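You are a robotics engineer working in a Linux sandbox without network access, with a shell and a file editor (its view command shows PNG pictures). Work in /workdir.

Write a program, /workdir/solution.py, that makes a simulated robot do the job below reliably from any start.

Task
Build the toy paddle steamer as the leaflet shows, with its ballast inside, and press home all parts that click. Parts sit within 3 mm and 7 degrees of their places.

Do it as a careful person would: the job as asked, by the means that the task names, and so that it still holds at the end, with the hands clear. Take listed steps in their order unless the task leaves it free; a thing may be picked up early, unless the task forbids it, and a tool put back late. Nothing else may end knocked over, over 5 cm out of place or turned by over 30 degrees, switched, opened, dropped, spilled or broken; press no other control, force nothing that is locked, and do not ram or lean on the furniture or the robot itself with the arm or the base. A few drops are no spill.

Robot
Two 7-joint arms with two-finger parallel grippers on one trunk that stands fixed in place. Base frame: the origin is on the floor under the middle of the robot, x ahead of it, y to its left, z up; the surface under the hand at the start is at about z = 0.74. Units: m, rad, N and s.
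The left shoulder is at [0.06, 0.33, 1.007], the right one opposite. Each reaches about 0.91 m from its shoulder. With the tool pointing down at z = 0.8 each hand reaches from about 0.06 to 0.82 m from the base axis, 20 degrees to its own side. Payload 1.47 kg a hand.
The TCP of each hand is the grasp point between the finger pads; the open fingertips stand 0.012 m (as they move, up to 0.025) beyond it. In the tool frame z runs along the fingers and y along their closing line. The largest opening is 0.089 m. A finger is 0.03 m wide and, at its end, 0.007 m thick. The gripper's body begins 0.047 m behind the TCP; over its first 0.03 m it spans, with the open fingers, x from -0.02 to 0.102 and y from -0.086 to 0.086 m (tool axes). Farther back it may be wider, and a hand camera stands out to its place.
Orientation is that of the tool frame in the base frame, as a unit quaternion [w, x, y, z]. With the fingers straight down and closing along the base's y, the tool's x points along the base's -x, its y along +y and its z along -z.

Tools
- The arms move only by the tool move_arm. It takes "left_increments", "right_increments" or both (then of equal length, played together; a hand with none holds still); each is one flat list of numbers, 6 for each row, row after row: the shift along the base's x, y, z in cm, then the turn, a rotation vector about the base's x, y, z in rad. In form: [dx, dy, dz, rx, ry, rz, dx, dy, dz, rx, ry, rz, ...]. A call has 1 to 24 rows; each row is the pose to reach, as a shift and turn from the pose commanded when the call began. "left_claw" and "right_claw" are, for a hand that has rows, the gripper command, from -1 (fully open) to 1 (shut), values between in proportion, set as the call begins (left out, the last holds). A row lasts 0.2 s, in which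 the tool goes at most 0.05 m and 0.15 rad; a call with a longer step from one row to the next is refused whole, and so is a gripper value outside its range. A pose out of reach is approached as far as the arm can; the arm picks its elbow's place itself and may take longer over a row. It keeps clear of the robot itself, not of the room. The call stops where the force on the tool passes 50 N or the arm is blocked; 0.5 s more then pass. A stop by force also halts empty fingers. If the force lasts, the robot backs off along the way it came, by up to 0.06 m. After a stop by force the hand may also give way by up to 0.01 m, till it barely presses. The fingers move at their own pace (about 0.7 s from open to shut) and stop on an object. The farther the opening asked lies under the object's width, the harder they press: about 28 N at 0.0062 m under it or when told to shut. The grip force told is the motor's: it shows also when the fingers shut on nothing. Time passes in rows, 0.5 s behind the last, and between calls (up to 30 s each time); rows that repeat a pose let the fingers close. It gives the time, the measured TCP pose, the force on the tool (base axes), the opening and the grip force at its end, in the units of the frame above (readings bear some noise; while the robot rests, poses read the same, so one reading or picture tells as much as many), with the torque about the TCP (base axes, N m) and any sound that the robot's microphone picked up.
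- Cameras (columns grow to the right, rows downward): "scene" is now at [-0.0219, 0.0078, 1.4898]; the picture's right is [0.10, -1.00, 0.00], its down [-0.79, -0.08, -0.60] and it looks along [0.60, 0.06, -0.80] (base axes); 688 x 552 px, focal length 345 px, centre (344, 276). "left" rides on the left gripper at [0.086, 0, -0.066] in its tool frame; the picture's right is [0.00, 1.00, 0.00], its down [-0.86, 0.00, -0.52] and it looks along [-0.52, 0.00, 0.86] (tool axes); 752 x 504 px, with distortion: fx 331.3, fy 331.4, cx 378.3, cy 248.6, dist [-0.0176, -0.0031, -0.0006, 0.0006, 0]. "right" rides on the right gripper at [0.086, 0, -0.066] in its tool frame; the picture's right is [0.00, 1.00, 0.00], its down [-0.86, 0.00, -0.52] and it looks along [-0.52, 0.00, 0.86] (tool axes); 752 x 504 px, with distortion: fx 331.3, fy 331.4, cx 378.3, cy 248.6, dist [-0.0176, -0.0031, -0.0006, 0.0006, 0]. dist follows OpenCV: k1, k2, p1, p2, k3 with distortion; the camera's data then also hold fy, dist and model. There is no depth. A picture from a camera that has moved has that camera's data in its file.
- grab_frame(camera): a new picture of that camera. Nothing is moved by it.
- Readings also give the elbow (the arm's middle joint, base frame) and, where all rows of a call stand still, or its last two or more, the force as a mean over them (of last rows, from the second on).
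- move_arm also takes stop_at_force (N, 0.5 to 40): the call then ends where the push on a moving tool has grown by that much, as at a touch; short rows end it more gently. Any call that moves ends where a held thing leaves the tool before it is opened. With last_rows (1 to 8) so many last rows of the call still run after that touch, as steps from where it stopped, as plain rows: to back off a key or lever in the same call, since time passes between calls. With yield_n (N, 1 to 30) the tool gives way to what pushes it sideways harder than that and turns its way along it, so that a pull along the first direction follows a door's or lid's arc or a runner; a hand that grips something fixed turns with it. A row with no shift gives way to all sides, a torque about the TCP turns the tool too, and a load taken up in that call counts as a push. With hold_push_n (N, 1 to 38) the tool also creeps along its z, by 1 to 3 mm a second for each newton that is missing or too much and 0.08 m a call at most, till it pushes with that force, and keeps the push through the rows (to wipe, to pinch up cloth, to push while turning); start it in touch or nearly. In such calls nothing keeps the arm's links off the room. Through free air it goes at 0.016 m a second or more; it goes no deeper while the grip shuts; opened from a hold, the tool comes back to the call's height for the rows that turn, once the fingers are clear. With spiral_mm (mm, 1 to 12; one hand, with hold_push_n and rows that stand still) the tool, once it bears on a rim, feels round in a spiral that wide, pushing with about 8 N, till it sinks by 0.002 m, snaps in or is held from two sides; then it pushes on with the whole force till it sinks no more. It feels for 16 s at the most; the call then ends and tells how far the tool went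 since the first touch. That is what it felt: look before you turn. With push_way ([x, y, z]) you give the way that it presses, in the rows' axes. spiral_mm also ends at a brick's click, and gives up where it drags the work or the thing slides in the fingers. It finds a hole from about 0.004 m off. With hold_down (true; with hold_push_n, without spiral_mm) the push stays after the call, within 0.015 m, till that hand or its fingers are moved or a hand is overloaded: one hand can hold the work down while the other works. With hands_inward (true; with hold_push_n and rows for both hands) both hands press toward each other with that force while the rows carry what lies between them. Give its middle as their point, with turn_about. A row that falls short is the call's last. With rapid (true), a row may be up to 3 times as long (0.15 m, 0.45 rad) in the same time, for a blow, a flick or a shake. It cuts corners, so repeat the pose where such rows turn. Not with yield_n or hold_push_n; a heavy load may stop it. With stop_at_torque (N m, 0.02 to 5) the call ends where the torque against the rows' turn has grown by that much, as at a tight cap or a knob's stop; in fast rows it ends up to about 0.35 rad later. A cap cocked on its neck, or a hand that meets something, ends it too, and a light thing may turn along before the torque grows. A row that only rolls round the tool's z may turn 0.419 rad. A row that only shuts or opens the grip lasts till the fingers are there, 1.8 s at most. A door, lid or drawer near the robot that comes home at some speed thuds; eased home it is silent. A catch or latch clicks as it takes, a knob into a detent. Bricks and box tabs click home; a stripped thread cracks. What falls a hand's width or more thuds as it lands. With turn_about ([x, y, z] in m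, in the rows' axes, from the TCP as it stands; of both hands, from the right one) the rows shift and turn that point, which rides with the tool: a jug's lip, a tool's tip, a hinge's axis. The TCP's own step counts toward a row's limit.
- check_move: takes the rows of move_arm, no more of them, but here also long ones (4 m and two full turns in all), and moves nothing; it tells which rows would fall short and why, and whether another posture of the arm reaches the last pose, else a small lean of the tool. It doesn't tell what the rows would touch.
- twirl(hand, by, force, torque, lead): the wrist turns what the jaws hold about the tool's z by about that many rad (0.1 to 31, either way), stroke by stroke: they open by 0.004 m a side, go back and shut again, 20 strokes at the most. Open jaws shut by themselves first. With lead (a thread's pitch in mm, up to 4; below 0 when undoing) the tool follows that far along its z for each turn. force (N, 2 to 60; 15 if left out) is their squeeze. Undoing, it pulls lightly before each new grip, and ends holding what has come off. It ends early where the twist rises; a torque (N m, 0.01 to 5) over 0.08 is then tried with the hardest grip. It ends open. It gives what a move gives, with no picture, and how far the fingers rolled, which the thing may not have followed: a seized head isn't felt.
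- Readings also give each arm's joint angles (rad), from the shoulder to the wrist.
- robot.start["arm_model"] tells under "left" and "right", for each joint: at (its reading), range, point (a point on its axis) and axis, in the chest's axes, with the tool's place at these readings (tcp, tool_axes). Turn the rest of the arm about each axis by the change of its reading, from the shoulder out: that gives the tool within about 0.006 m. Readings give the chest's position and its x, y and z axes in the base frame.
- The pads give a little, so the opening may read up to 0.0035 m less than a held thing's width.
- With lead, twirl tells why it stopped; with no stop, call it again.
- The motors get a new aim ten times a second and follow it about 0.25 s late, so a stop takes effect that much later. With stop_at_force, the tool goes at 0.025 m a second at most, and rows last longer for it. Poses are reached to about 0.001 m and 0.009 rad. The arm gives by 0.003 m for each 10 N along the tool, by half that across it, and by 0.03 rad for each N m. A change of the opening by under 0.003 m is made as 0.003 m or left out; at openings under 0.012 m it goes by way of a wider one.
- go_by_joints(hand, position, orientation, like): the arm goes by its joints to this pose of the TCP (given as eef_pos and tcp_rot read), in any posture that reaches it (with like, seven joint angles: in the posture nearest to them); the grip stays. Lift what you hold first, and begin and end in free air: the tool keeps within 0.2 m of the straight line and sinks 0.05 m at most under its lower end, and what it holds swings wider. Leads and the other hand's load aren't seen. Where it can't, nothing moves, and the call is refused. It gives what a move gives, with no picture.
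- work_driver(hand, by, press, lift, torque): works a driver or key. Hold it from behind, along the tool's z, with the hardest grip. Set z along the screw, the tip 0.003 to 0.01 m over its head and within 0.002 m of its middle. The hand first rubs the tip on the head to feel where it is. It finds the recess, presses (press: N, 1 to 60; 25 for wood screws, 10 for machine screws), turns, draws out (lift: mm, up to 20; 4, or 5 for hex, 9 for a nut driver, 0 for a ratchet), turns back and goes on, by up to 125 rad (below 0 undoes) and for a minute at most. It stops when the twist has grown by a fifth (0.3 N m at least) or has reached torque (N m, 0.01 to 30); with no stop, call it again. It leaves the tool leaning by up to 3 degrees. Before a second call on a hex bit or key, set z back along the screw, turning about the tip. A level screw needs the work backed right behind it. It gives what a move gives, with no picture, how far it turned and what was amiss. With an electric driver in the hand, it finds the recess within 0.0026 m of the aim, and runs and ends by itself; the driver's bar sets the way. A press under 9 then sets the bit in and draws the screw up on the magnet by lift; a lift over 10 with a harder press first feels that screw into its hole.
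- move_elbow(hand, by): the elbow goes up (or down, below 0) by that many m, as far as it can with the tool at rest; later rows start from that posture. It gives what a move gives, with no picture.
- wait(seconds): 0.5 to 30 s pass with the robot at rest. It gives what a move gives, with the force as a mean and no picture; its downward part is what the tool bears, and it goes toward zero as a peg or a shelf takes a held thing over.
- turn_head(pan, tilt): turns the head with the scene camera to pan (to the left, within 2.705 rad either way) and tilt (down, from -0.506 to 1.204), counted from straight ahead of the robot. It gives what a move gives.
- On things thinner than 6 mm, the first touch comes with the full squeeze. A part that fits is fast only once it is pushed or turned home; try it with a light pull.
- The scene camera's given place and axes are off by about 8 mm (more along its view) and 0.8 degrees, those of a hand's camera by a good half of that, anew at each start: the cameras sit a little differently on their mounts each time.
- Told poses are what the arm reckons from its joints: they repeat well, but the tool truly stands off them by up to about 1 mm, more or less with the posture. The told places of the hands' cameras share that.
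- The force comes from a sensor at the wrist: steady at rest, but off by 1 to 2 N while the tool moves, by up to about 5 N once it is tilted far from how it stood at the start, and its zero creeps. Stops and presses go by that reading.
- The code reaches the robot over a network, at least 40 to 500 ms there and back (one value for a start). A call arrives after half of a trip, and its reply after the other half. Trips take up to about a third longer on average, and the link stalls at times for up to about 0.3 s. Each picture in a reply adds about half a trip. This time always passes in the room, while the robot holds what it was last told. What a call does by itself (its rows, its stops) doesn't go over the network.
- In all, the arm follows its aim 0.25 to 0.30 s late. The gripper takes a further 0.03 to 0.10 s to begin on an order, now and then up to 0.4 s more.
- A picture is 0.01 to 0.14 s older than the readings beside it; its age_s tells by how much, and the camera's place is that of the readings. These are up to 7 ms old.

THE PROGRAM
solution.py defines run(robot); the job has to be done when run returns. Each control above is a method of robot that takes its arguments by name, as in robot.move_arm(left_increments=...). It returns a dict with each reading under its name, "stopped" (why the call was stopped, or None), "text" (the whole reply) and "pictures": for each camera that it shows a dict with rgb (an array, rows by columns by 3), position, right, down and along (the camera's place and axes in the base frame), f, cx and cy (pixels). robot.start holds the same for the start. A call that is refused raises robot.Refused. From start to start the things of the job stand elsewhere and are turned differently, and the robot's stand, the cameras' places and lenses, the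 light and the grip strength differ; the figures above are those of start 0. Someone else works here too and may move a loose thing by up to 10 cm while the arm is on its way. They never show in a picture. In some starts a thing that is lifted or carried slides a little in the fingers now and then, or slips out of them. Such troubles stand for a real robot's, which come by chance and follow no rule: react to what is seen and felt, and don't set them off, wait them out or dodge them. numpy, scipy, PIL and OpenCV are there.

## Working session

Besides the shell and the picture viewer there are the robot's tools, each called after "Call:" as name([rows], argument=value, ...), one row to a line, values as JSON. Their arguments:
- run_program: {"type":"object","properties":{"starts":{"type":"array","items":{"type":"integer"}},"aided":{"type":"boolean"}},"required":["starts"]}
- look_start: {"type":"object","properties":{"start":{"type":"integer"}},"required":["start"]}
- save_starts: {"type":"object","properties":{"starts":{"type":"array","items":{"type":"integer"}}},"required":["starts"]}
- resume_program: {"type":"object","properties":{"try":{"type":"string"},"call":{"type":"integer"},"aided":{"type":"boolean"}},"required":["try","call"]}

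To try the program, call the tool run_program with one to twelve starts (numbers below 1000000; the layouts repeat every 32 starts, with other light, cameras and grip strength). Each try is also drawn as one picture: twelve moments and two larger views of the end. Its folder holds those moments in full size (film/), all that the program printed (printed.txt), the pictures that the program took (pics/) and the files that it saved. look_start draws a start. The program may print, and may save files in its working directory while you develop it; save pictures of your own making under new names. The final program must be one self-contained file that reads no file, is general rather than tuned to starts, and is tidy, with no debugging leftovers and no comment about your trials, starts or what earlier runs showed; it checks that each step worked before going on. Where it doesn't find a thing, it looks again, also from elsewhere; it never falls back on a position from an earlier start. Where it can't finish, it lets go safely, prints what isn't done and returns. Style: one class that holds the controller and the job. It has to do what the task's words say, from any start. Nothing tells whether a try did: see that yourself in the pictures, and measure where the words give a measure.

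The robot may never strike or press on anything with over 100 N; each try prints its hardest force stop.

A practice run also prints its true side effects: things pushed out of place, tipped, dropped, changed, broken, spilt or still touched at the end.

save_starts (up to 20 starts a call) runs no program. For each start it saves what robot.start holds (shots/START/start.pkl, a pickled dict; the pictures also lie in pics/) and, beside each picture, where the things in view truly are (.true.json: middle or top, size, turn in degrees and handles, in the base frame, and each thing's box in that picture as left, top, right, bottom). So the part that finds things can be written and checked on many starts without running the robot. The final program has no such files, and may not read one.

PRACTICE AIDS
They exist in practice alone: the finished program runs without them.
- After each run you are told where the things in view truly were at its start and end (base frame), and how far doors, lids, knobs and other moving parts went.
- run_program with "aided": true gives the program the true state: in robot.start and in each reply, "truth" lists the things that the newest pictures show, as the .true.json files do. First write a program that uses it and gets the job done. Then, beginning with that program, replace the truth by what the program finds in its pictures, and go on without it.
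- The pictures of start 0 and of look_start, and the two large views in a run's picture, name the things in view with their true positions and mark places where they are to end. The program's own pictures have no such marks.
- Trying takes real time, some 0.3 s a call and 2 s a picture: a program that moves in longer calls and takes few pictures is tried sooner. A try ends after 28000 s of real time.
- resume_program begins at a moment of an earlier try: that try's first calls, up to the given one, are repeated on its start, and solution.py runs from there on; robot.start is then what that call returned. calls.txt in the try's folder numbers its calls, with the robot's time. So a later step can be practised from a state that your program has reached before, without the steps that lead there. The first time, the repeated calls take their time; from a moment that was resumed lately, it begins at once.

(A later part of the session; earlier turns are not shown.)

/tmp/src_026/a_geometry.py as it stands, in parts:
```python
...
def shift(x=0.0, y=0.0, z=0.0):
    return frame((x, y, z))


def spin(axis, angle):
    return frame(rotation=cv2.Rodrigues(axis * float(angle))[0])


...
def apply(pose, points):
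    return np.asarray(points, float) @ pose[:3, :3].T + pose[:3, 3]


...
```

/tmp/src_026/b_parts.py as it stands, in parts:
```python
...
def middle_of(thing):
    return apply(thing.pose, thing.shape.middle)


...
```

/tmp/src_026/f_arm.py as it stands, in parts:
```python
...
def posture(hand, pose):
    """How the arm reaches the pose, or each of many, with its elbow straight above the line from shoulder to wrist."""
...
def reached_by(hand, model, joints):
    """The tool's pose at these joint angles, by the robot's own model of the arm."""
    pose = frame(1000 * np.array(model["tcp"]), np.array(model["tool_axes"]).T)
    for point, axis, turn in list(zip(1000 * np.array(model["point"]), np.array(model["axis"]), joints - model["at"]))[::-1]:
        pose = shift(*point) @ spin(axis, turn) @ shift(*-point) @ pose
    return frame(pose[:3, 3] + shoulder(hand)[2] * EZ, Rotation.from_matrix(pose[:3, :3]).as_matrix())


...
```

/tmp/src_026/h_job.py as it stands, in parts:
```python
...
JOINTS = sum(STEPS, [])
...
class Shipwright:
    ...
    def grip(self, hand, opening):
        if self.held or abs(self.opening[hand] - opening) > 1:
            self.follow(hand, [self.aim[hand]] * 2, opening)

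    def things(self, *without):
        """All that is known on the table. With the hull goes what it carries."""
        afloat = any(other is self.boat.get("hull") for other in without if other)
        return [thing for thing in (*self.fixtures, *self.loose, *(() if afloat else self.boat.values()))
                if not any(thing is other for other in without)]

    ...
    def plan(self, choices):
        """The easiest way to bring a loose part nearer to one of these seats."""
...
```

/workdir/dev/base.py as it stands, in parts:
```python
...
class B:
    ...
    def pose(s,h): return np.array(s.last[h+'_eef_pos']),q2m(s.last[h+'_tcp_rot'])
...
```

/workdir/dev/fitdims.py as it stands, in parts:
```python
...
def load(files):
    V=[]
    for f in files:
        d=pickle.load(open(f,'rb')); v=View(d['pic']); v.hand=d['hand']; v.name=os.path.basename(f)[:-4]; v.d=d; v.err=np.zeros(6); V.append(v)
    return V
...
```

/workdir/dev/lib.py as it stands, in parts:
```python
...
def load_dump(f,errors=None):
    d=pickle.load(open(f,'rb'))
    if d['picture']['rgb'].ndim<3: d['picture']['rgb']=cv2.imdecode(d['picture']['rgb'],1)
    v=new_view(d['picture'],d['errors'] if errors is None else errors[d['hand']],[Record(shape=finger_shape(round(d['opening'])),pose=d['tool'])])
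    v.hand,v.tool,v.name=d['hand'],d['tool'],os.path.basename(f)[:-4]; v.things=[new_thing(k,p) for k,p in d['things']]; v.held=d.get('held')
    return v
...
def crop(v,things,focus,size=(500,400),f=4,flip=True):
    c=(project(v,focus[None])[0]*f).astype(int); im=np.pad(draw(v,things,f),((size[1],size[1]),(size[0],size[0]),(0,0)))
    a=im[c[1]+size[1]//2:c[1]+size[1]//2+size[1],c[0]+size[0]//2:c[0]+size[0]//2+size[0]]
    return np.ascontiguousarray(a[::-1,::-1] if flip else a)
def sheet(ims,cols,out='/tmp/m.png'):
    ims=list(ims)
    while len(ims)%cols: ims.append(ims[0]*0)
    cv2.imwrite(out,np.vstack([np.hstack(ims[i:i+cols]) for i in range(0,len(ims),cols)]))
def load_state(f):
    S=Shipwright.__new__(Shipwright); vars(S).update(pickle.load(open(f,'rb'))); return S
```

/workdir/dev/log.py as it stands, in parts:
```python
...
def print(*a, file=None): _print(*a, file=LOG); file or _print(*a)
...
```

```bash
cd /workdir; grep -n -A22 "== \[190\]" runs/026_start2/log.txt | cut -c1-220; cat > /tmp/t.py <<'E'
exec(open('/workdir/dev/lib.py').read())
S=load_state('/workdir/runs/026_start2/state0217.pkl')
ch=[j for j in JOINTS if j.kind=='funnel' and j.name not in S.boat]
w=S.plan(ch); g=w.part.pose@w.likeness@w.grip.tool
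a=posture(w.hand,g); print(w.hand,w.cost,g,a.joints,a.wrist,a.forearm,a.span)
print([ (t.kind,middle_of(t).round()) for t in S.things()])
E
python /tmp/t.py; sed -n 215,228p runs/026_start2/calls.txt
```

```text
50:== [190] funnel -> fore funnel left cost 4.6 w21.1 tilt 20/70 at [784.  56.] clock 396.5 real 665
51-      [199] move_arm stopped in row 5 (left hand): the held thing left the tool 
52-Setback: the funnel has slipped out of the fingers.
53-  boat [-1.1  1.1  0.6  0.   0.2 -0.5] 0.68
54-  boat [-0.1 -0.1  0.9 -0.1  0.1  0.1] 0.68
55-  recognised; adrift False missing {'funnel': 1}
56-  examine funnel at [784.  52. 750.] found 0.93 at [784.  52. 750.] rest (90, 0) perched False
57-  things wheelhouse:0.75 roof:0.70 ring:0.84 lamp:0.86 mast:0.72 band:0.83 band:0.76 barrel:0.78 barrel:0.73 funnel:0.93 missing {} hull [602.9 102.2] -70 reach [643.1]
58-== [217] funnel -> fore funnel left cost 4.7 w21.1 tilt 60/30 at [784.  52.] clock 466.2 real 736
59-      [224] astray left [ 5.6 -0.  14.  -0.1 -1.2  0. ] [-0.2  1.2  0.7  1.3  1.1  0.2 -2.1]
60-      [225] move_arm stopped in row 6 (left hand): the arm was blocked (forearm on something outside) 
61-Setback: the fingers met something over the funnel.
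62-  boat [ 0.2 -0.6 -0.1 -0.   0.   0.2] 0.66
63-  boat [-0.2 -0.2  0.8 -0.1  0.2  0.1] 0.66
64-  recognised; adrift False missing {'funnel': 1}
65-  examine funnel at [784.  52. 750.] found 0.93 at [784.  52. 750.] rest (90, 0) perched False
66-  things wheelhouse:0.75 roof:0.72 ring:0.83 lamp:0.86 mast:0.72 band:0.83 band:0.80 barrel:0.77 barrel:0.73 funnel:0.93 missing {} hull [603.  101.6] -69 reach [643.7]
67-== [243] funnel -> fore funnel left cost 4.7 w21.1 tilt 20/70 at [784.  52.] clock 542.2 real 819
68-  picked [ 0.3 -0.1 -0.1] score 0.77 open -0.6 [ 0.3  0.9 -0.1  0.9 -0.6]
69-  held [ 0.2  0.   0.4  0.  -0.3 -0.1] 0.66 other 0.72 [-0.2 -0.   0.9  0.  -0.3 -0.1]
70-  boat [ 0.4 -0.1 -0.4  0.2 -0.2  0.5] 0.75
71-  [260] F4 stop [ 0.3 -0.1  1.5  0.1 -0.3  0.1] f [ 0.  -0.2  1.4] open -0.6 [-0.1  1.6 -1.   1.5 -0.7]
72-      [262] move_arm  snap
left 4.740799217963545 [[  0.29  -0.82   0.5  779.48]
 [ -0.41  -0.58  -0.71  58.39]
 [  0.87   0.    -0.5  767.18]
 [  0.     0.     0.     1.  ]] [ 0.26  1.03  0.    1.32  1.74  0.6  -2.17] [617.17 179.45 927.76] [ 0.69 -0.19 -0.7 ] 582.5663900342348
[('leaflet', array([928.,  34., 868.])), ('holder', array([ 550., -287.,  749.])), ('wheelhouse', array([ 401., -168.,  753.])), ('roof', array([ 733., -137.,  748.])), ('ring', array([ 671., -154.,  744.])), ('lamp', array([409., 183., 749.])), ('mast', array([ 550., -287.,  781.])), ('band', array([413., 134., 747.])), ('band', array([545., -47., 747.])), ('barrel', array([ 630., -102.,  749.])), ('barrel', array([ 464., -194.,  749.])), ('funnel', array([784.,  52., 750.])), ('hull', array([595., 125., 761.])), ('ballast', array([597., 117., 752.])), ('wheel', array([554., 233., 771.])), ('deck', array([603., 102., 782.])), ('cabin', array([587., 146., 794.])), ('sun deck',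 array([587., 146., 814.])), ('funnel', array([574., 180., 837.]))]
215 462.8 s grab_frame
216 466.2 s move_arm
217 466.3 s grab_frame
218 473.3 s move_arm
219 474.6 s go_by_joints
220 476.5 s move_arm
221 481.4 s move_arm
222 481.5 s grab_frame
223 483.2 s move_arm
224 485.8 s move_arm
225 488.0 s move_arm
226 489.3 s move_arm
227 491.3 s move_arm
228 496.9 s move_arm
```

```bash
cd /workdir; cat > /tmp/t.py <<'E'
exec(open('/workdir/dev/lib.py').read())
st=pickle.load(open('/workdir/shots/0/start.pkl','rb'))
def chain(hand,q):
    m=st['arm_model'][hand]; T=np.eye(4); out=[]
    for point,axis,turn in zip(m['point'],m['axis'],np.array(q)-m['at']):
        p=1000*np.array(point); out.append((apply(T,p)+(0,0,1007),T[:3,:3]@axis)); T=T@shift(*p)@spin(np.array(axis),turn)@shift(*-p)
    return out
for q in ([-0.2,1.2,0.7,1.3,1.1,0.2,-2.1],[0.26,1.03,0,1.32,1.74,0.6,-2.17]):
    print(reached_by('left',st['arm_model']['left'],np.array(q))[:3,3])
    for p,a in chain('left',q): print('  ',p.round(),a)
E
python /tmp/t.py; grep -n -B3 -A32 "== \[559\]" runs/026_start74/log.txt | cut -c1-200
```

```text
[796.36  98.49 756.45]
   [  60.  330. 1007.] [ 0.  0. -1.]
   [  60.  330. 1007.] [-0.2   0.98  0.  ]
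   [ 328.  384. 1113.] [-0.91 -0.19 -0.36]
   [ 349.  354. 1076.] [ 0.08  0.8  -0.6 ]
   [624. 207. 915.] [-0.63  0.51  0.59]
   [624. 207. 915.] [-0.65  0.06 -0.75]
   [716. 198. 834.] [-0.53  0.67  0.52]
[775.73  61.47 763.1 ]
   [  60.  330. 1007.] [ 0.  0. -1.]
   [  60.  330. 1007.] [0.26 0.97 0.  ]
   [ 303.  265. 1158.] [-0.83  0.22 -0.51]
   [ 329.  258. 1113.] [0.26 0.97 0.  ]
   [617. 182. 927.] [-0.69  0.18  0.7 ]
   [617. 182. 927.] [-0.71  0.02 -0.7 ]
   [703. 167. 840.] [-0.49  0.71  0.51]
158-  picked [ 0.4 -0.2  0.3] score 0.81 open 0.0 [ 0.5  0.9 -1.5  1.6  2.1]
159-  held [-0.  -0.   0.2  0.   0.1  0. ] 0.68 other 0.75 [-0.1 -0.1  0.4 -0.  -0.   0. ]
160-  [557] F3 free [-0.1 -0.2 -0.1  0.   0.1  0. ] f [0.7 1.2 0.1] open 0.0 [ 1.   1.2 -0.6  2.   0.5]
161:== [559] roof -> roof left cost 2.1 w42 tilt 10/10 at [436.  94.] clock 1217.7 real 1475
162-  picked [ 4.6  0.  -5.1] score 0.62 open 0.0 [ 0.4  2.1 -0.2  0.9  0.1]
163-  HELD [-1.2 -0.  -0.7  0.   0.1  0. ] 0.24 other 0.69 [ 2.2  0.  -0.8 -0.1 13.7  0.1]
164-  boat [ 1.4 -1.3  0.8 -0.1 -0.   0.1] 0.78
165-  [576] F4 stop [ 0.2  0.3  9.5 -0.1 -0.  -0.1] f [0.5 0.7 0.5] open 0.0 [ 0.2  1.1 -0.1  1.6  0.1]
166-  push grip none 5/1@5.0 10/3@4.8 1/0@4.9
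167-      [580] astray left [-2.5 -2.1  0.4 -0.2 -0.5 -0.8] [ 0.1  0.8  0.2  1.2 -0.1  1.6  0.1]
168-  [581] F2 stop [-2.3 -2.3  9.6  0.1 -0.4  0.1] f [0.9 0.6 0.4] open 0.0 [ 0.2  1.2 -0.1  1.6  0.1]
169-  push grip none 5/1@5.2 10/3@5.1 1/1@5.2
170-      [585] draw_out free=True unloaded 0.7 now [ 0.5  0.6 -0.4]
171-  held [-0.4 -0.  -0.2 -0.  -0.2  0. ] 0.69 other 0.71 [-0.2  0.  -0.3 -0.  -0.2  0. ]
172-  boat [-1.1 -2.  -0.2  0.2 -0.  -1.7] 0.82
173-  [592] F4 stop [-0.1 -0.5  9.9 -0.1  0.1 -0. ] f [0.2 0.6 0.9] open 0.0 [ 0.2  1.1 -0.1  1.6  0.1]
174-  push grip none 7/2@5.5 8/0@5.4 11/2@5.4 1/0@5.6
175-      [597] astray left [-3.3 -1.5  0.  -0.1 -0.8 -0.9] [ 0.1  0.8  0.2  1.2 -0.1  1.6  0.1]
176-  [598] F2 stop [-3.2 -2.5 10.   0.  -1.1 -0.3] f [1.5 0.9 0.7] open 0.0 [ 0.2  1.2 -0.1  1.6  0.1]
177-  push grip none 7/3@5.5 8/1@5.4 11/2@5.4 0/1@5.5
178-  [604] F8 free [-3.  -3.   9.8 -0.2 -1.5 -0.4] f [0.4 0.8 1.3] open 0.0 
179-      [604] draw_out free=False unloaded 2.2 now [0.4 0.8 1.3]
180-== [606] press roof
181-  boat [0. 0. 0. 0. 0. 0.] 0.28
182-  NOT SITTING roof 1 [-0.1 -0.5 -0.2  0.   0.  -0.1] 0.39 other 0.65 [-2.7 -0.4  3.1 -0.7 -0.6 -0.1]
183-  boat [ 3.8  7.6  0.1 -0.1  0.1 -1.3] 0.7
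184-  NOT SITTING roof 3 [-0.3  0.6  0.8 -0.3  0.1 -0.2] 0.30 other 0.41 [-0.7 -1.9  3.6 -4.6  1.1 -0.5]
185-Setback: the roof is not in its seat.
186-  boat [-0.1 -0.   0.2 -0.1  0.  -0. ] 0.73
187-  recognised; adrift False missing {'roof': 1}
188-  examine roof at [596. 180. 844.] found 0.92 at [598. 178. 845.] rest (1, -13) perched True
189-  things ring:0.89 lamp:0.82 mast:0.83 barrel:0.82 barrel:0.73 roof:0.92 missing {} hull [585.7 191.2] 164 reach [683.7]
190-Setback: the roof cannot be gripped where it lies.
191-  boat [-0. -0. -0. -0.  0.  0.] 0.71
192-  recognised; adrift False missing {'roof': 1}
193-  examine roof at [596. 180. 844.] found 0.88 at [598. 178. 845.] rest (1, -13) perched True
```

```bash
cd /workdir; cat dev/sh.py; ls runs/026_start74 | grep -E "v05[5-9]"; python dev/sh.py 026_start74 564,570,572
```

```text
# sheet of dumped pictures: sh.py run call,call,... [cols] [scale]
import sys,glob,cv2,numpy as np
d='/workdir/runs/'+sys.argv[1]; ims=[]
cols=int(sys.argv[3]) if len(sys.argv)>3 else 2; sc=float(sys.argv[4]) if len(sys.argv)>4 else 0.5
for c in sys.argv[2].split(','):
    f=sorted(glob.glob(d+'/v*.jpg'),key=lambda f:abs(int(f.split('/')[-1][1:5])-int(c)))[0]
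    im=cv2.resize(cv2.imread(f),None,fx=sc,fy=sc,interpolation=cv2.INTER_AREA); cv2.putText(im,f.split('/')[-1][:-4],(5,18),0,0.6,(0,0,0),2); ims.append(im)
while len(ims)%cols: ims.append(ims[0]*0)
cv2.imwrite('/tmp/m.png',np.vstack([np.hstack(ims[i:i+cols]) for i in range(0,len(ims),cols)]))
v0555_down.jpg
v0555_down.pkl
v0564_pick_roof.jpg
v0564_pick_roof.pkl
v0571_sight_roof.jpg
v0571_sight_roof.pkl
v0573_sight_roof.jpg
v0573_sight_roof.pkl
v0587_sight_roof.jpg
v0587_sight_roof.pkl
v0589_sight_roof.jpg
v0589_sight_roof.pkl
```

```bash
cd /workdir; cat > /tmp/t.py <<'E'
exec(open('/workdir/dev/lib.py').read())
ims=[]
for n in ['v0555_down','v0564_pick_roof','v0571_sight_roof','v0573_sight_roof']:
    v=load_dump(f'/workdir/runs/026_start74/{n}.pkl'); r=[t for t in v.things if t.kind=='roof'][-1]
    ims.append(crop(v,[r],middle_of(r),(600,450),4))
sheet(ims,2)
E
python /tmp/t.py
```

```text
(no output)
```

View /tmp/m.png

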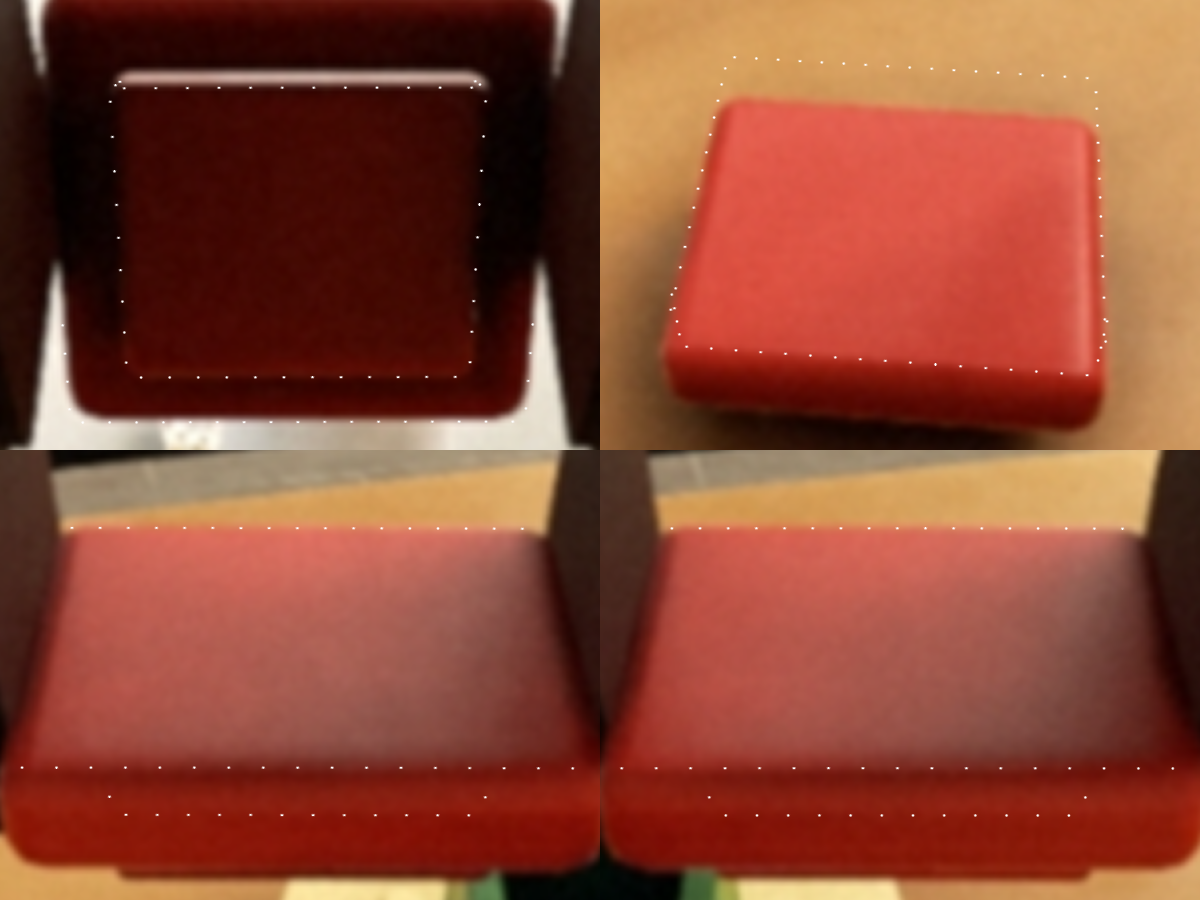

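```bash
cd /workdir; cat dev/t_held.py; grep -n -A62 "== \[4[0-4].\] barrel" runs/026_start36/log.txt | head -75 | cut -c1-200; cat src/e_finding.py
```

```text
exec(open('/workdir/dev/lib.py').read())
from collections import defaultdict
ims=[]; H=defaultdict(list)
def classes(v,g0):
    kind,in_tool,width=v.held
    r=Record(**vars(v)); r.pose=inv(v.tool)@v.pose; r.screens=[Record(shape=finger_shape(round(width)),pose=np.eye(4))]
    pads=shift(z=tip_depth(width)-6); out=[]
    g1=-v.tool[2,:3]; angs=[np.arctan2(g[0],g[2]) for g in (g0,g1)]
    def attempt(origin,start,spread,reaches):
        p=new_thing(kind,origin@start@inv(origin)@in_tool)
        m=fit([r],[freedom([p],origin,spread)],[],reaches); return (agreement(m),p,edge_count(m))
    out.append(attempt(pads,np.eye(4),(0.7,0.5,0.5,0.006,0.012,0.006),(4,3,2,1.5,1.5)))
    out.append(max([attempt(pads@spin(EY,a),shift(z=d),(0.6,0.5,2,0.006,0.012,0.006),(5,4,3,2,1.5,1.5)) for a in {round(angs[0],1),round(angs[1],1),round(np.mean(angs),1)} for d in (2,4,6,9)],key=lambda e:e[0]))
    out.append(max([attempt(pads,shift(0,0,z)@spin(EY,s),(1,0.5,1.5,0.006,0.1,0.006),(7,5,3,2,1.5,1.5)) for z in (0,4) for s in (0,-.12,.12,-.25,.25)],key=lambda e:e[0]))
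    return r,out
for d in sorted(glob.glob('runs/00[89]_start*')):
  last=-9
  for f in sorted(glob.glob(d+'/v*.pkl')):
    n=int(f.split('/v')[1][:4])
    if '_pick_' in f: g0=-pickle.load(open(f,'rb'))['tool'][2,:3]; first=True
    if 'sight' not in f or not first: continue
    first=False
    v=load_dump(f); r,out=classes(v,g0)
    pads=shift(z=tip_depth(v.held[2])-6); H[v.held[0]].append(out[0][0])
    if max(out[1][0],out[2][0])>out[0][0]+0.1:
        print(f[5:-4].replace('_sight','').replace('_start',''),*[f"| {a:.2f} n{n} "+' '.join(f'{x:.1f}' for x in offset(p.pose@inv(v.held[1])@pads,pads)[[0,2,4]]*(1,1,57)) for a,p,n in out])
    if out[0][0]<0.62 and v.held[0] in sys.argv[1:]: ims.append(crop(r,[out[0][1]],apply(v.held[1],SHAPES[v.held[0]].middle),(400,300),2))
for k in H: print(k,np.round(sorted(H[k]),2))
sheet(ims[:12],4)
131:== [434] barrel -> (20, 0) right cost 6.7 w18 tilt 10/60 at [ 443. -389.] clock 1008.0 real 1369
132-  picked [-0.   0.1 -0.1] score 0.84 open 0.0 [-0.   2.4 -0.   0.8 -0. ]
133-  held [-0.   0.3 -0.  -0.  -0.2 -0. ] 0.58 other 0.58 [-0.2  0.3  0.1 -0.  -0.2 -0. ]
134-  [447] F3 stop [-0.1 -0.1  3.1 -0.1 -0.1  0.1] f [0.3 0.1 0.3] open 0.0 [ 0.6  1.3  0.7  0.8 -2. ]
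135:== [449] barrel -> port barrel right cost 1.6 w18 tilt 30/30 at [695.   6.] clock 1073.2 real 1432
136-Setback: the barrel is not where it was.
137-  boat [-0.  -0.4  0.4  0.  -0.1 -0.1] 0.82
138-  recognised; adrift False missing {'barrel': 1}
139-  examine barrel at [658. -58. 751.] found 0.63 at [658. -58. 751.] rest (0, 0) perched False
140-  things lamp:0.97 mast:0.69 barrel:0.69 barrel:0.63 missing {} hull [568.8  -5. ] -91 reach [565.2]
141-== [475] barrel -> starboard barrel right cost 1.7 w18 tilt 10/10 at [658. -58.] clock 1172.8 real 1533
142-  picked [-0.2  0.1 -0. ] score 0.64 open -0.4 [ 0.1  1.5 -0.1  0.7 -0.1]
143-  held [ 0.1  0.5  0.1 -0.   0.1 -0. ] 0.52 other 0.52 [-0.1  0.5  0.4 -0.   0.1 -0. ]
144-  boat [ 0.2  0.2 -0.6 -0.   0.2  0.2] 0.84
145-  [492] F4 stop [ 0.2 -0.   5.8  0.1  0.2 -0.2] f [ 0.9  0.3 -0.7] open -0.4 [ 0.4  1.9 -0.1  0.6 -0.8]
146-      [497] move_arm  snap
147-  push grip CLICK 4/3@1.2 7/3@-0.1 7/2@-0.2 7/0@-0.4 5/3@-2.7 -0/1@-2.7
148-  push grip CLICK -0/0@1.6
149-== [501] barrel -> (90, 0) left cost 10.0 w18 tilt 10/10 at [484.  59.] clock 1251.8 real 1617
150-  picked [ 0.3  0.3 -0.5] score 0.86 open -0.4 [ 0.4  2.2 -0.5  0.6 -0.1]
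151-  held [-0.5 -0.3 -0.4  0.  -0.1  0. ] 0.52 other 0.52 [-0.6 -0.3 -0.3  0.  -0.1  0. ]
152-  [515] F3 stop [ 0.2  0.1  3.2 -0.3 -0.2  0.2] f [ 1.1  0.5 -0.1] open -0.4 [ 0.4  1.2 -0.5  0.9 -0.8]
153-== [517] barrel -> port barrel right cost 6.8 w18 tilt 60/30 at [695.  10.] clock 1303.3 real 1662
154-  picked [1.8 0.2 0.1] score 0.80 open -0.4 [ 0.5  1.3  0.8  0.9 -2. ]
155-      [527] move_arm stopped in row 4 (right hand): the held thing left the tool 
156-Setback: the barrel has slipped out of the fingers.
157-  boat [-0.1 -0.3  0.7  0.  -0.1 -0.2] 0.82
158-  recognised; adrift False missing {'barrel': 1}
159-  examine barrel at [752. -83. 749.] found 0.68 at [753. -82. 749.] rest (90, 0) perched False
160-  things lamp:0.97 mast:0.69 barrel:0.68 missing {} hull [569.   -5.1] -91 reach [565.3]
161-Setback: the barrel cannot be gripped where it lies.
162-  boat [-0.1  0.3 -0.2 -0.  -0.  -0. ] 0.77
163-  recognised; adrift False missing {'barrel': 1}
164-  examine barrel at [739. -80. 749.] found 0.76 at [739. -80. 749.] rest (90, 0) perched False
165-  things lamp:0.97 mast:0.69 barrel:0.76 missing {} hull [568.9  -4.8] -91 reach [565.3]
166-== [572] barrel -> (90, 0) right cost 10.8 w18 tilt 10/10 at [739. -80.] clock 1489.2 real 1818
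167-  picked [ 0.3 -0.1  0.2] score 0.71 open 0.0 [ 0.3  1.1 -0.4  0.9 -0.8]
168-  held [ 0.3  0.1  0.2 -0.   0.1  0. ] 0.59 other 0.60 [-0.1  0.1  0.7 -0.   0.   0. ]
169-  [585] F3 stop [ 0.4  0.   2.8 -0.   0.1  0.2] f [ 0.8 -0.4 -0.1] open 0.0 [ 0.4  2.  -0.6  0.7  0.1]
170-== [587] barrel -> (20, 0) left cost 7.0 w18 tilt 10/60 at [380. 100.] clock 1540.1 real 1856
171-  picked [ 0.1 -0.4  0.5] score 0.83 open -0.4 [ 0.4  2.4 -0.4  0.7 -0.8]
172-  held [-0.   0.1 -0.1  0.  -0.2  0. ] 0.53 other 0.53 [-0.3  0.1  0.1  0.  -0.2  0. ]
173-  [602] F3 stop [-0.1 -0.3  2.7 -0.   0.2 -0.1] f [1.1 0.5 0. ] open -0.4 [-0.   1.2 -1.3  1.   2.1]
174-== [604] barrel -> port barrel right cost 1.9 w18 tilt 10/10 at [ 601. -171.] clock 1588.5 real 1890
175-  picked [-2.7 -2.  -0. ] score 0.76 open -0.4 [ 0.   2.  -0.3  0.6  1. ]
176-  held [ 1.1  0.8  0.7 -0.   0.2 -0.1] 0.64 other 0.64 [ 0.5  0.7  1.2 -0.   0.1 -0.1]
177-  boat [ 0.3  0.1 -0.2  0.1  0.1  0.2] 0.79
178-  [624] F4 stop [ 0.5 -0.   5.1  0.4  0.   0.5] f [ 1.   0.3 -0.3] open -0.4 [ 0.6  1.7 -0.3  0.8 -1.2]
179-  push grip none 5/1@0.6 6/0@-0.4 7/1@-0.8 6/1@-3.1 0/1@-3.1
180-      [631] move_arm  snap
181-  push grip CLICK 5/2@1.2 7/1@-0.2 1/1@-0.2
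182-== [634] mast -> mast right cost 0.0 w12.4 tilt 0/0 at [ 542. -336.] clock 1649.5 real 1952
183-  picked [ 0.7  0.5 -0. ] score 0.80 open 0.0 [ 0.4  2.2 -0.2  0.7  0.1]
184-  held [ 0.4  0.4  0.2 -0.3  0.1 -0. ] 0.57 other 0.55 [ 0.1  0.4  0.6 -0.3  0.2  0. ]
185-  boat [ 0.3 -0.1 -0.1 -0.1 -0.   0.2] 0.75
186-  [649] F4 stop [ 0.5  0.3 13.8  0.3  0.1  0.1] f [ 0.9  0.  -0.1] open 0.0 [ 0.6  1.8 -0.3  0.9  0.1]
187-  push grip none 4/1@9.2 -1/1@3.0 -1/1@-0.3 -0/1@-4.6 -0/1@-4.4
188-  push grip none 6/3@-0.5 -0/2@-0.4
189-  boat [-1.2  0.1 -0.4 -0.1 -0.  -0.6] 0.75
190-  sits mast 1 [-0.2 -0.1 -0.  -0.2  0.4 -0. ] 0.84 other 0.76 [ 3.6  2.1  2.   0.9 -1.5 -0.1]
191-== [659] lamp -> mast lamp left cost 1.2 w16 tilt 0/0 at [393. -63.] clock 1696.7 real 1995
192-  picked [-0.1  0.1  0. ] score 0.87 open -0.4 [ 0.5  2.1 -0.3  0.7  0.3]
193-  held [ 0.2  0.1  0.1  0.   0.  -0. ] 0.64 other 0.76 [-0.1  0.1  0.4  0.   0.  -0. ]
194-  boat [ 0.3 -0.5  0.9  0.1  0.1 -0. ] 0.78
195-  [674] F4 stop [ 0.5 -0.2  0.6 -0.4  0.1  0.1] f [1.1 0.8 0.3] open -0.4 [ 0.4  1.3 -0.3  1.2  0. ]
196-      [680] move_arm  snap
197-  push grip CLICK 3/1@0.3 8/1@0.2 11/2@0.1 16/1@-0.2 19/1@-0.4 21/1@-1.9 2/1@-1.4


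# ---------------------------------------------------------------- finding things

WOOD = np.array([190, 135, 72])
# Ranges of hue (degrees), saturation and value, once the picture is balanced on the table's wood.
TINTS = {
    "wood": ((24, 39), (0.42, 0.8), (0.4, 1.1)),
    "red": ((-12, 14), (0.48, 1), (0.25, 2)),
    "orange": ((12, 33), (0.75, 1), (0.45, 2)),
    "brown": ((13, 27), (0.52, 1), (0.17, 0.6)),
    "yellow": ((38, 60), (0.72, 1), (0.35, 2)),
    "cream": ((39, 64), (0.24, 0.6), (0.68, 2)),
    "green": ((62, 135), (0.4, 1), (0.06, 2)),
    "teal": ((140, 190), (0.33, 1), (0.25, 2)),
    "blue": ((195, 235), (0.2, 1), (0.25, 2)),
    "pale": ((-60, 300), (0, 0.38), (0.35, 2)),
    "black": ((-60, 300), (0, 1), (0, 0.24)),
}
CELL = 2.0
CORNER = np.array([260.0, -700.0])
GRID = np.mgrid[0:370, 0:700].transpose(1, 2, 0) * CELL + CORNER


def height_map(things):
    """The height of the highest thing over each square millimetre of the table."""
    heights = np.full((2 * GRID.shape[0], 2 * GRID.shape[1]), TABLE, np.float32)
    solids = [apply(thing.pose, corners) for thing in things for corners in thing.shape.solids]
    for corners in sorted(solids, key=lambda corners: corners[:, 2].max()):
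        outline = cv2.convexHull((16 * (corners[:, :2] - CORNER)[:, ::-1]).astype(np.int32))
        cv2.fillConvexPoly(heights, outline, corners[:, 2].max(), shift=4)
    return heights


def under(heights, points, cell=1):
    """The map's values under the points, which come in rows."""
    return pick_from(heights, (points[..., 1::-1] - CORNER[::-1].astype(np.float32)) / cell, cv2.INTER_NEAREST)


def disc(radius):
    return cv2.getStructuringElement(cv2.MORPH_ELLIPSE, (2 * radius + 1,) * 2)


def room_left(table, things):
    """For each cell of the grid, how far it is from these things and from the table's edges."""
    free = table & (height_map(things)[::2, ::2] <= TABLE)
    return CELL * cv2.distanceTransform(np.pad(free, 1).astype(np.uint8), cv2.DIST_L2, 5)[1:-1, 1:-1]


def hsv(image):
    colours = cv2.cvtColor((image / 255).astype(np.float32), cv2.COLOR_RGB2HSV)
    colours[..., 0] = (colours[..., 0] + 60) % 360 - 60
    return colours


def tinted(view, tint):
    """The pixels of this colour, as ones."""
    def within(colours, ranges):
        return cv2.inRange(colours, *np.array(ranges, float).T) > 0

    if not hasattr(view, "colours"):
        wood = view.image[within(hsv(view.image), TINTS["wood"])]
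        view.colours = hsv(view.image * (WOOD / np.median(wood, 0) if len(wood) > 5000 else 1))
    return within(view.colours, TINTS[tint]).astype(np.float32)


def silhouette(view, things, marked=()):
    """Ones where the view shows these things, and twos where it shows the marked ones."""
    mask = np.zeros(view.image.shape[:2], np.uint8)
    solids = [(apply(thing.pose, corners), value) for value, group in ((1, things), (2, marked))
              for thing in group for corners in thing.shape.solids]
    for corners, value in sorted(solids, key=lambda solid: solid[0][:, 2].max()):
        if apply(inv(view.pose), corners)[:, 2].min() > 5:
            cv2.fillConvexPoly(mask, cv2.convexHull((16 * project(view, corners)).astype(np.int32)), value, shift=4)
    return mask


def clues(view, tint, known):
    """Where the view would tell of a new thing of this colour: fully, or less where known things of other
    colours may stand before it."""
    alike = [thing for thing in known if thing.kind not in KINDS or KINDS[thing.kind].tint == tint]
    mask = silhouette(view, [thing for thing in known if not any(thing is other for other in alike)], alike)
    telling = np.where(mask > 0, 0.3 + 0.7 * tinted(view, tint), 1).astype(np.float32)
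    telling[cv2.dilate(silhouette(view, view.screens), disc(10)) | cv2.dilate(mask // 2, disc(3)) > 0] = 0
    telling[[0, -1]], telling[:, [0, -1]] = 0, 0
    return telling


def colour_maps(views, tint, levels, known=()):
    """For each of these heights over each cell of the grid, the share of the views that show the colour there."""
    votes, voters = np.zeros((2, len(levels), *GRID.shape[:2]), np.float32)
    for view in views:
        telling, coloured = clues(view, tint, known), tinted(view, tint)
        for i, level in enumerate(levels):
            points = np.insert(GRID[2::5, 2::5], 2, level, axis=2)
            pixels = project(view, points.reshape(-1, 3)).reshape(*points.shape[:2], 2)
            pixels, depth = (cv2.resize(coarse, GRID.shape[1::-1])
                             for coarse in (pixels, (points - view.pose[:3, 3]) @ view.pose[:3, 2]))
            weight = pick_from(telling, pixels) * (depth > 40) * (300 / np.maximum(depth, 150)) ** 2
            votes[i] += weight * pick_from(coloured, pixels)
            voters[i] += weight
    return votes / (voters + 0.15)


def patches(shares, length, width, count):
    """The middles of the patches of about this size that stand out best, each with its contrast."""
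    inner = max(3, int(np.sqrt(length * width) / CELL) | 1)
    contrast = cv2.blur(shares, (inner, inner)) - cv2.blur(shares, (3 * inner, 3 * inner))
    for _ in range(count):
        if (height := contrast.max()) > 0.04:
            peak = place = GRID.reshape(-1, 2)[contrast.argmax()]
            for _ in range(4):
                near = norm(GRID - place, axis=2) < 0.62 * max(length, width)
                place = np.average(GRID[near], 0, shares[near] + 1e-6)
            contrast[near | (norm(GRID - peak, axis=2) < inner * CELL)] = 0
            yield place, height


def edge_field(view, tint, blur):
    """How crisply, and which way, edges run near this colour: as the cosine and sine of twice their angle."""
    gx, gy = (cv2.Sobel(view.image, -1, *order, scale=1 / 8) for order in ((1, 0), (0, 1)))
    xx, yy, xy = (gx * gx).sum(2), (gy * gy).sum(2), (gx * gy).sum(2)
    ridge = np.maximum(np.sqrt(xx + yy) - cv2.GaussianBlur(np.sqrt(xx + yy), (0, 0), 2), 0)
    strength = np.minimum(5 * cv2.blur(tinted(view, tint), (9, 9)), 1) * ridge / (ridge + 2)
    return cv2.GaussianBlur(np.dstack([xx - yy, 2 * xy]) * (strength / (xx + yy + 1))[..., None], (0, 0), blur)


def rough_poses(kind, rest, place, views, known, body):
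    """The likeliest few poses of a part that rests near this place."""
    def shifted_pixels(view, points):
        return project(view, (points + shifts[:, None]).reshape(-1, 3)).reshape(len(shifts), -1, 2)

    tint, spacing = KINDS[kind].tint, max(0.06 * SHAPES[kind].extent, 1.3)
    shifts = np.mgrid[-8:9, -8:9, 0:1].reshape(3, -1).T * spacing
    step = PI / 36 if SHAPES[kind].extent > 80 else PI / 18
    yaws = np.arange(0, 2 * PI / folds(kind, rest) - 0.01, step) if folds(kind, rest) < ROUND else [0]
    poses = [shift(*place) @ spin(EZ, yaw) @ rest for yaw in yaws]
    skin = part_points(kind)[::len(part_points(kind)) // 60 + 1]
    edges, colours = np.zeros((2, len(poses), len(shifts)))
    for view in views:
        field = edge_field(view, tint, 0.8 * spacing * view.focal[0] / norm(view.pose[:3, 3] - poses[0][:3, 3]))
        mask = tinted(view, tint)
        for i, pose in enumerate(poses):
            points, normals, _ = visible_edges(view, new_thing(kind, pose, body), known)
            if len(points) > 4:
                stride = len(points) // 100 + 1
                u, v = edge_pixels(view, points[::stride], normals[::stride])[1].T
                found = pick_from(field, shifted_pixels(view, points[::stride]))
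                edges[i] += stride * (found * np.c_[u * u - v * v, 2 * u * v]).sum((1, 2))
                colours[i] += pick_from(mask, shifted_pixels(view, apply(pose, skin))).mean(1)
    scores = (edges * (0.2 + colours)).reshape(len(poses), 17, 17)
    peaks = np.argwhere((scores == maximum_filter(scores, 3, mode="wrap")) & (scores > 0.5 * scores.max()))
    return [shift(*shifts[17 * i + j]) @ poses[k] for k, i, j in sorted(peaks, key=lambda peak: -scores[tuple(peak)])[:5]]


def nearest_views(views, point, count):
    """The views that show the point best."""
    def poorness(view):
        local = apply(inv(view.pose), point)
        return norm(local) * (1 + (local[0] ** 2 + local[1] ** 2) / local[2] ** 2)

    return sorted((view for view in views if in_sight(view, point[None], ())[0]), key=poorness)[:count]


def colour_share(thing, views, known):
    """How much of the thing has its colour in the views."""
    skin, others = apply(thing.pose, part_points(thing.kind)), [other for other in known if other is not thing]
    shown = [pick_from(tinted(view, KINDS[thing.kind].tint), project(view, skin)[None])[0][in_sight(view, skin, others)]
             for view in views]
    return sum(colours.sum() for colours in shown) / max(sum(map(len, shown)), 5)


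def rate(thing, matches, views, known, least=12):
    """Notes how well the views show the thing: as a score up to 1, and as the sum of what speaks for it."""
    thing.score = agreement(matches, least) * min(1, 0.3 + 2.5 * colour_share(thing, views, known))
    thing.evidence = (thing.score - 0.35) * max(edge_count(matches), least)


def play(thing, slack=10.0, rise=0.03):
    """Frees the thing to slide and turn on the table, or every way if it is perched."""
    thing.pose = thing.pose if thing.perched else settled(thing.kind, thing.pose)
    spread = (slack, slack, slack, 0.03 * slack, 0.03 * slack, 0.3) if thing.perched else (slack, slack, rise, 0.001, 0.001, 0.3)
    return freedom([thing], frame(middle_of(thing)), spread)


def turned_over(part):
    return part.pose @ shift(z=2 * part.shape.middle[2]) @ spin(EX, PI)


def mark_evidence(part, views, others):
    """How much more the views show the part's marks where they should be than where they would be were it turned over."""
    darkness = []
    for pose in (part.pose, turned_over(part)):
        total, weights = 0.0, 0.05
        for (place, beside), view in product(MARKS.get(part.kind, []), views):
            mark = pose @ place
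            way = view.pose[:3, 3] - mark[:3, 3]
            facing = mark[:3, 2] @ unit(way)
            if facing > 0.25 and in_sight(view, mark[None, :3, 3], others)[0]:
                inner, outer = (pick_from(view.image, project(view, apply(mark, points))[None])[0].mean(0)
                                for points in (1.4 * circle(12), beside))
                weight = (300 * facing / norm(way)) ** 2
                total, weights = total + weight * (0.72 - inner @ outer / (outer @ outer + 1)), weights + weight
        darkness.append(total / weights)
    return darkness[0] - darkness[1]


def fits_among(part, known):
    """Whether the part keeps, for the most, out of the known things."""
    points = apply(part.pose, part_points(part.kind))
    within = points[:, 2] < TABLE - 3
    for other in known:
        depths = np.c_[apply(inv(other.pose), points), np.ones(len(points))] @ other.shape.planes.T
        within |= (np.maximum.reduceat(depths, other.shape.starts, 1) < -1.4).any(1)
    return within.mean() < 0.15


def locate(kind, place, views, known, body=None):
    """The ways that a part fits on the table near this place."""
    found = []
    views = nearest_views(views, np.r_[place, TABLE + 10], 3)
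    for rank, rest in enumerate(KINDS[kind].rests if views else []):
        for pose in rough_poses(kind, resting(kind, rest), place, views[:2], known, body):
            thing = new_thing(kind, pose, body)
            wide = max(0.1 * thing.shape.extent, 4)
            matches = fit(views, [play(thing, rise=0.3 * wide)], known, (wide, wide, (wide + 4) / 2, 4, 3, 2, 1.5))
            rate(thing, matches, views, known, 0.25 * len(thing.shape.core))
            thing.height = (thing.pose - settled(kind, thing.pose))[2, 3]
            thing.pose, thing.evidence = settled(kind, thing.pose), thing.evidence - 0.1 * abs(thing.evidence) * (rank > 0)
            found.append(thing)
    return distinct(found)


def find(kind, views, table, known, count, least=0.5, body=None):
    """Up to count parts of this kind on the table, other than the known ones."""
    room, found = room_left(table, known), []
    span = np.ptp(apply(tipped(KINDS[kind].rests[0]), SHAPES[kind].corners), axis=0)
    shares = colour_maps(views, KINDS[kind].tint, TABLE + span[2] * np.array([0.35, 0.6, 0.85]), known).mean(0)
    for place, _ in patches(shares * (room > 8), *span[:2], 10):
        found += [thing for thing in locate(kind, place, views, known, body)
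                  if under(room, middle_of(thing)[None, None], CELL) > 4]
        found = distinct(found)
        if sum(thing.score > 0.72 for thing in found) >= count:
            break
    return [thing for thing in found[:count] if thing.score > least]


def distinct(things):
    """For each place the thing that most speaks for; the best scoring first."""
    chosen = []
    for thing in sorted(things, key=lambda thing: -thing.evidence):
        if all(norm(middle_of(thing) - middle_of(other)) > 20 for other in chosen):
            chosen.append(thing)
    return sorted(chosen, key=lambda thing: -thing.score)


def glimpses(kind, views, table, known, count):
    """The points, on the table or on what stands there, that have the colour of this kind of part."""
    levels = TABLE + np.arange(8, 130, 12)
    support = cv2.dilate(height_map(known)[::2, ::2], disc(round(0.5 * SHAPES[kind].extent)))
    inland = room_left(table, [thing for thing in known if thing.kind == "leaflet"]) > 12
    width, length = np.sort(np.ptp(SHAPES[kind].corners, axis=0))[1:]
    found = [(contrast, np.r_[place, level])
             for level, shares in zip(levels, colour_maps(views, KINDS[kind].tint, levels, known))
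             for place, contrast in patches(shares ** 2 * (inland & (level < support + 30)), length, width, count)]
    chosen = []
    for _, point in sorted(found, key=lambda entry: -entry[0]):
        if all(norm((point - other)[:2]) > max(30, 0.5 * length) for other in chosen):
            chosen.append(point)
    return chosen[:count]


def locate_perched(kind, point, views, known):
    """The ways that a part fits near this point, however it is turned: first by its colour, then by its edges."""
    def cover(pose):
        total, corners = 0.0, apply(pose, body.corners)
        for view, gain in zip(views, gains):
            pixels, mask = (4 * project(view, corners)).astype(np.int32), np.zeros(gain.shape, np.uint8)
            for outline in np.split(pixels, ends):
                cv2.fillConvexPoly(mask, cv2.convexHull(outline), 1, shift=4)
            total += cv2.sumElems(cv2.copyTo(gain, mask))[0]
        return total * (1 - np.sign(total) * 0.05 * max(0, TABLE - 2 - corners[:, 2].min()))

    def climb(pose, size):
        best = cover(pose @ to_middle)
        for share in np.geomspace(size, 0.25 * size, 130):
            trial = nudged(pose, share * random.normal(size=6) * (random.random(6) < 0.5) * np.repeat([body.extent / 2, 1], 3))
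            if (value := cover(trial @ to_middle)) > best:
                best, pose = value, trial
        return best, pose

    body, tint, random = SHAPES[kind], KINDS[kind].tint, np.random.default_rng(0)
    to_middle, ends = shift(*-body.middle), np.cumsum([len(corners) for corners in body.solids])[:-1]
    gains = [cv2.resize(clues(view, tint, known) * (1.7 * tinted(view, tint) - 0.7), None, fx=0.25, fy=0.25,
                        interpolation=cv2.INTER_AREA) for view in views]
    turns = Rotation.random(600, random).as_matrix()
    point = climb(max((frame(point, turn) for turn in turns[:100]), key=lambda pose: cover(pose @ to_middle)), 0.6)[1][:3, 3]
    starts = sorted((frame(point, turn) for turn in turns), key=lambda pose: -cover(pose @ to_middle))[:24]
    peaks = sorted((climb(pose, 0.3) for pose in starts), key=lambda entry: -entry[0])[:8]
    found = []
    for (_, pose), flip in product(peaks, (np.eye(4), spin(EX, PI), spin(EY, PI), spin(EZ, PI))):
        thing = new_thing(kind, climb(pose @ flip, 0.12)[1] @ to_middle, perched=True)
        rate(thing, fit(views, [play(thing)], known, (9, 7, 5, 4, 3, 2, 1.5)), views, known, 0.25 * len(body.core))
        thing.pose, thing.evidence = plainest(kind, thing.pose), 0.8 * thing.evidence
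        found.append(thing)
    return distinct(found)


def find_table(views):
    """The cells of the grid that lie on the table, and the leaflet, at whose foot the wood ends."""
    wood = colour_maps(views, "wood", [TABLE])[0]
    _, labels, sizes, _ = cv2.connectedComponentsWithStats(cv2.erode((wood > 0.6).astype(np.uint8), disc(2)))
    outline = cv2.convexHull(np.argwhere(labels == 1 + sizes[1:, 4].argmax())[:, ::-1].astype(np.int32))
    table = cv2.fillConvexPoly(np.zeros(wood.shape, np.uint8), outline, 1) > 0
    local = np.mgrid[-170:171:2, -560:561:2].transpose(1, 2, 0)
    best, pose = -np.inf, None
    for yaw in rad(np.arange(-24, 25, 1.5)):
        turned = shift(800, 0, TABLE) @ spin(EZ, yaw)
        cells = (local @ turned[:2, :2].T + turned[:2, 3] - CORNER) / CELL
        strips = cv2.blur(pick_from(wood, cells[..., ::-1]), (210, 6))
        drop = strips[:-6] - strips[6:]
        i, j = np.unravel_index(drop.argmax(), drop.shape)
        if drop[i, j] > best:
            best, pose = drop[i, j], turned @ shift(*local[i + 3, j])
    return table, new_thing("leaflet", pose)
```

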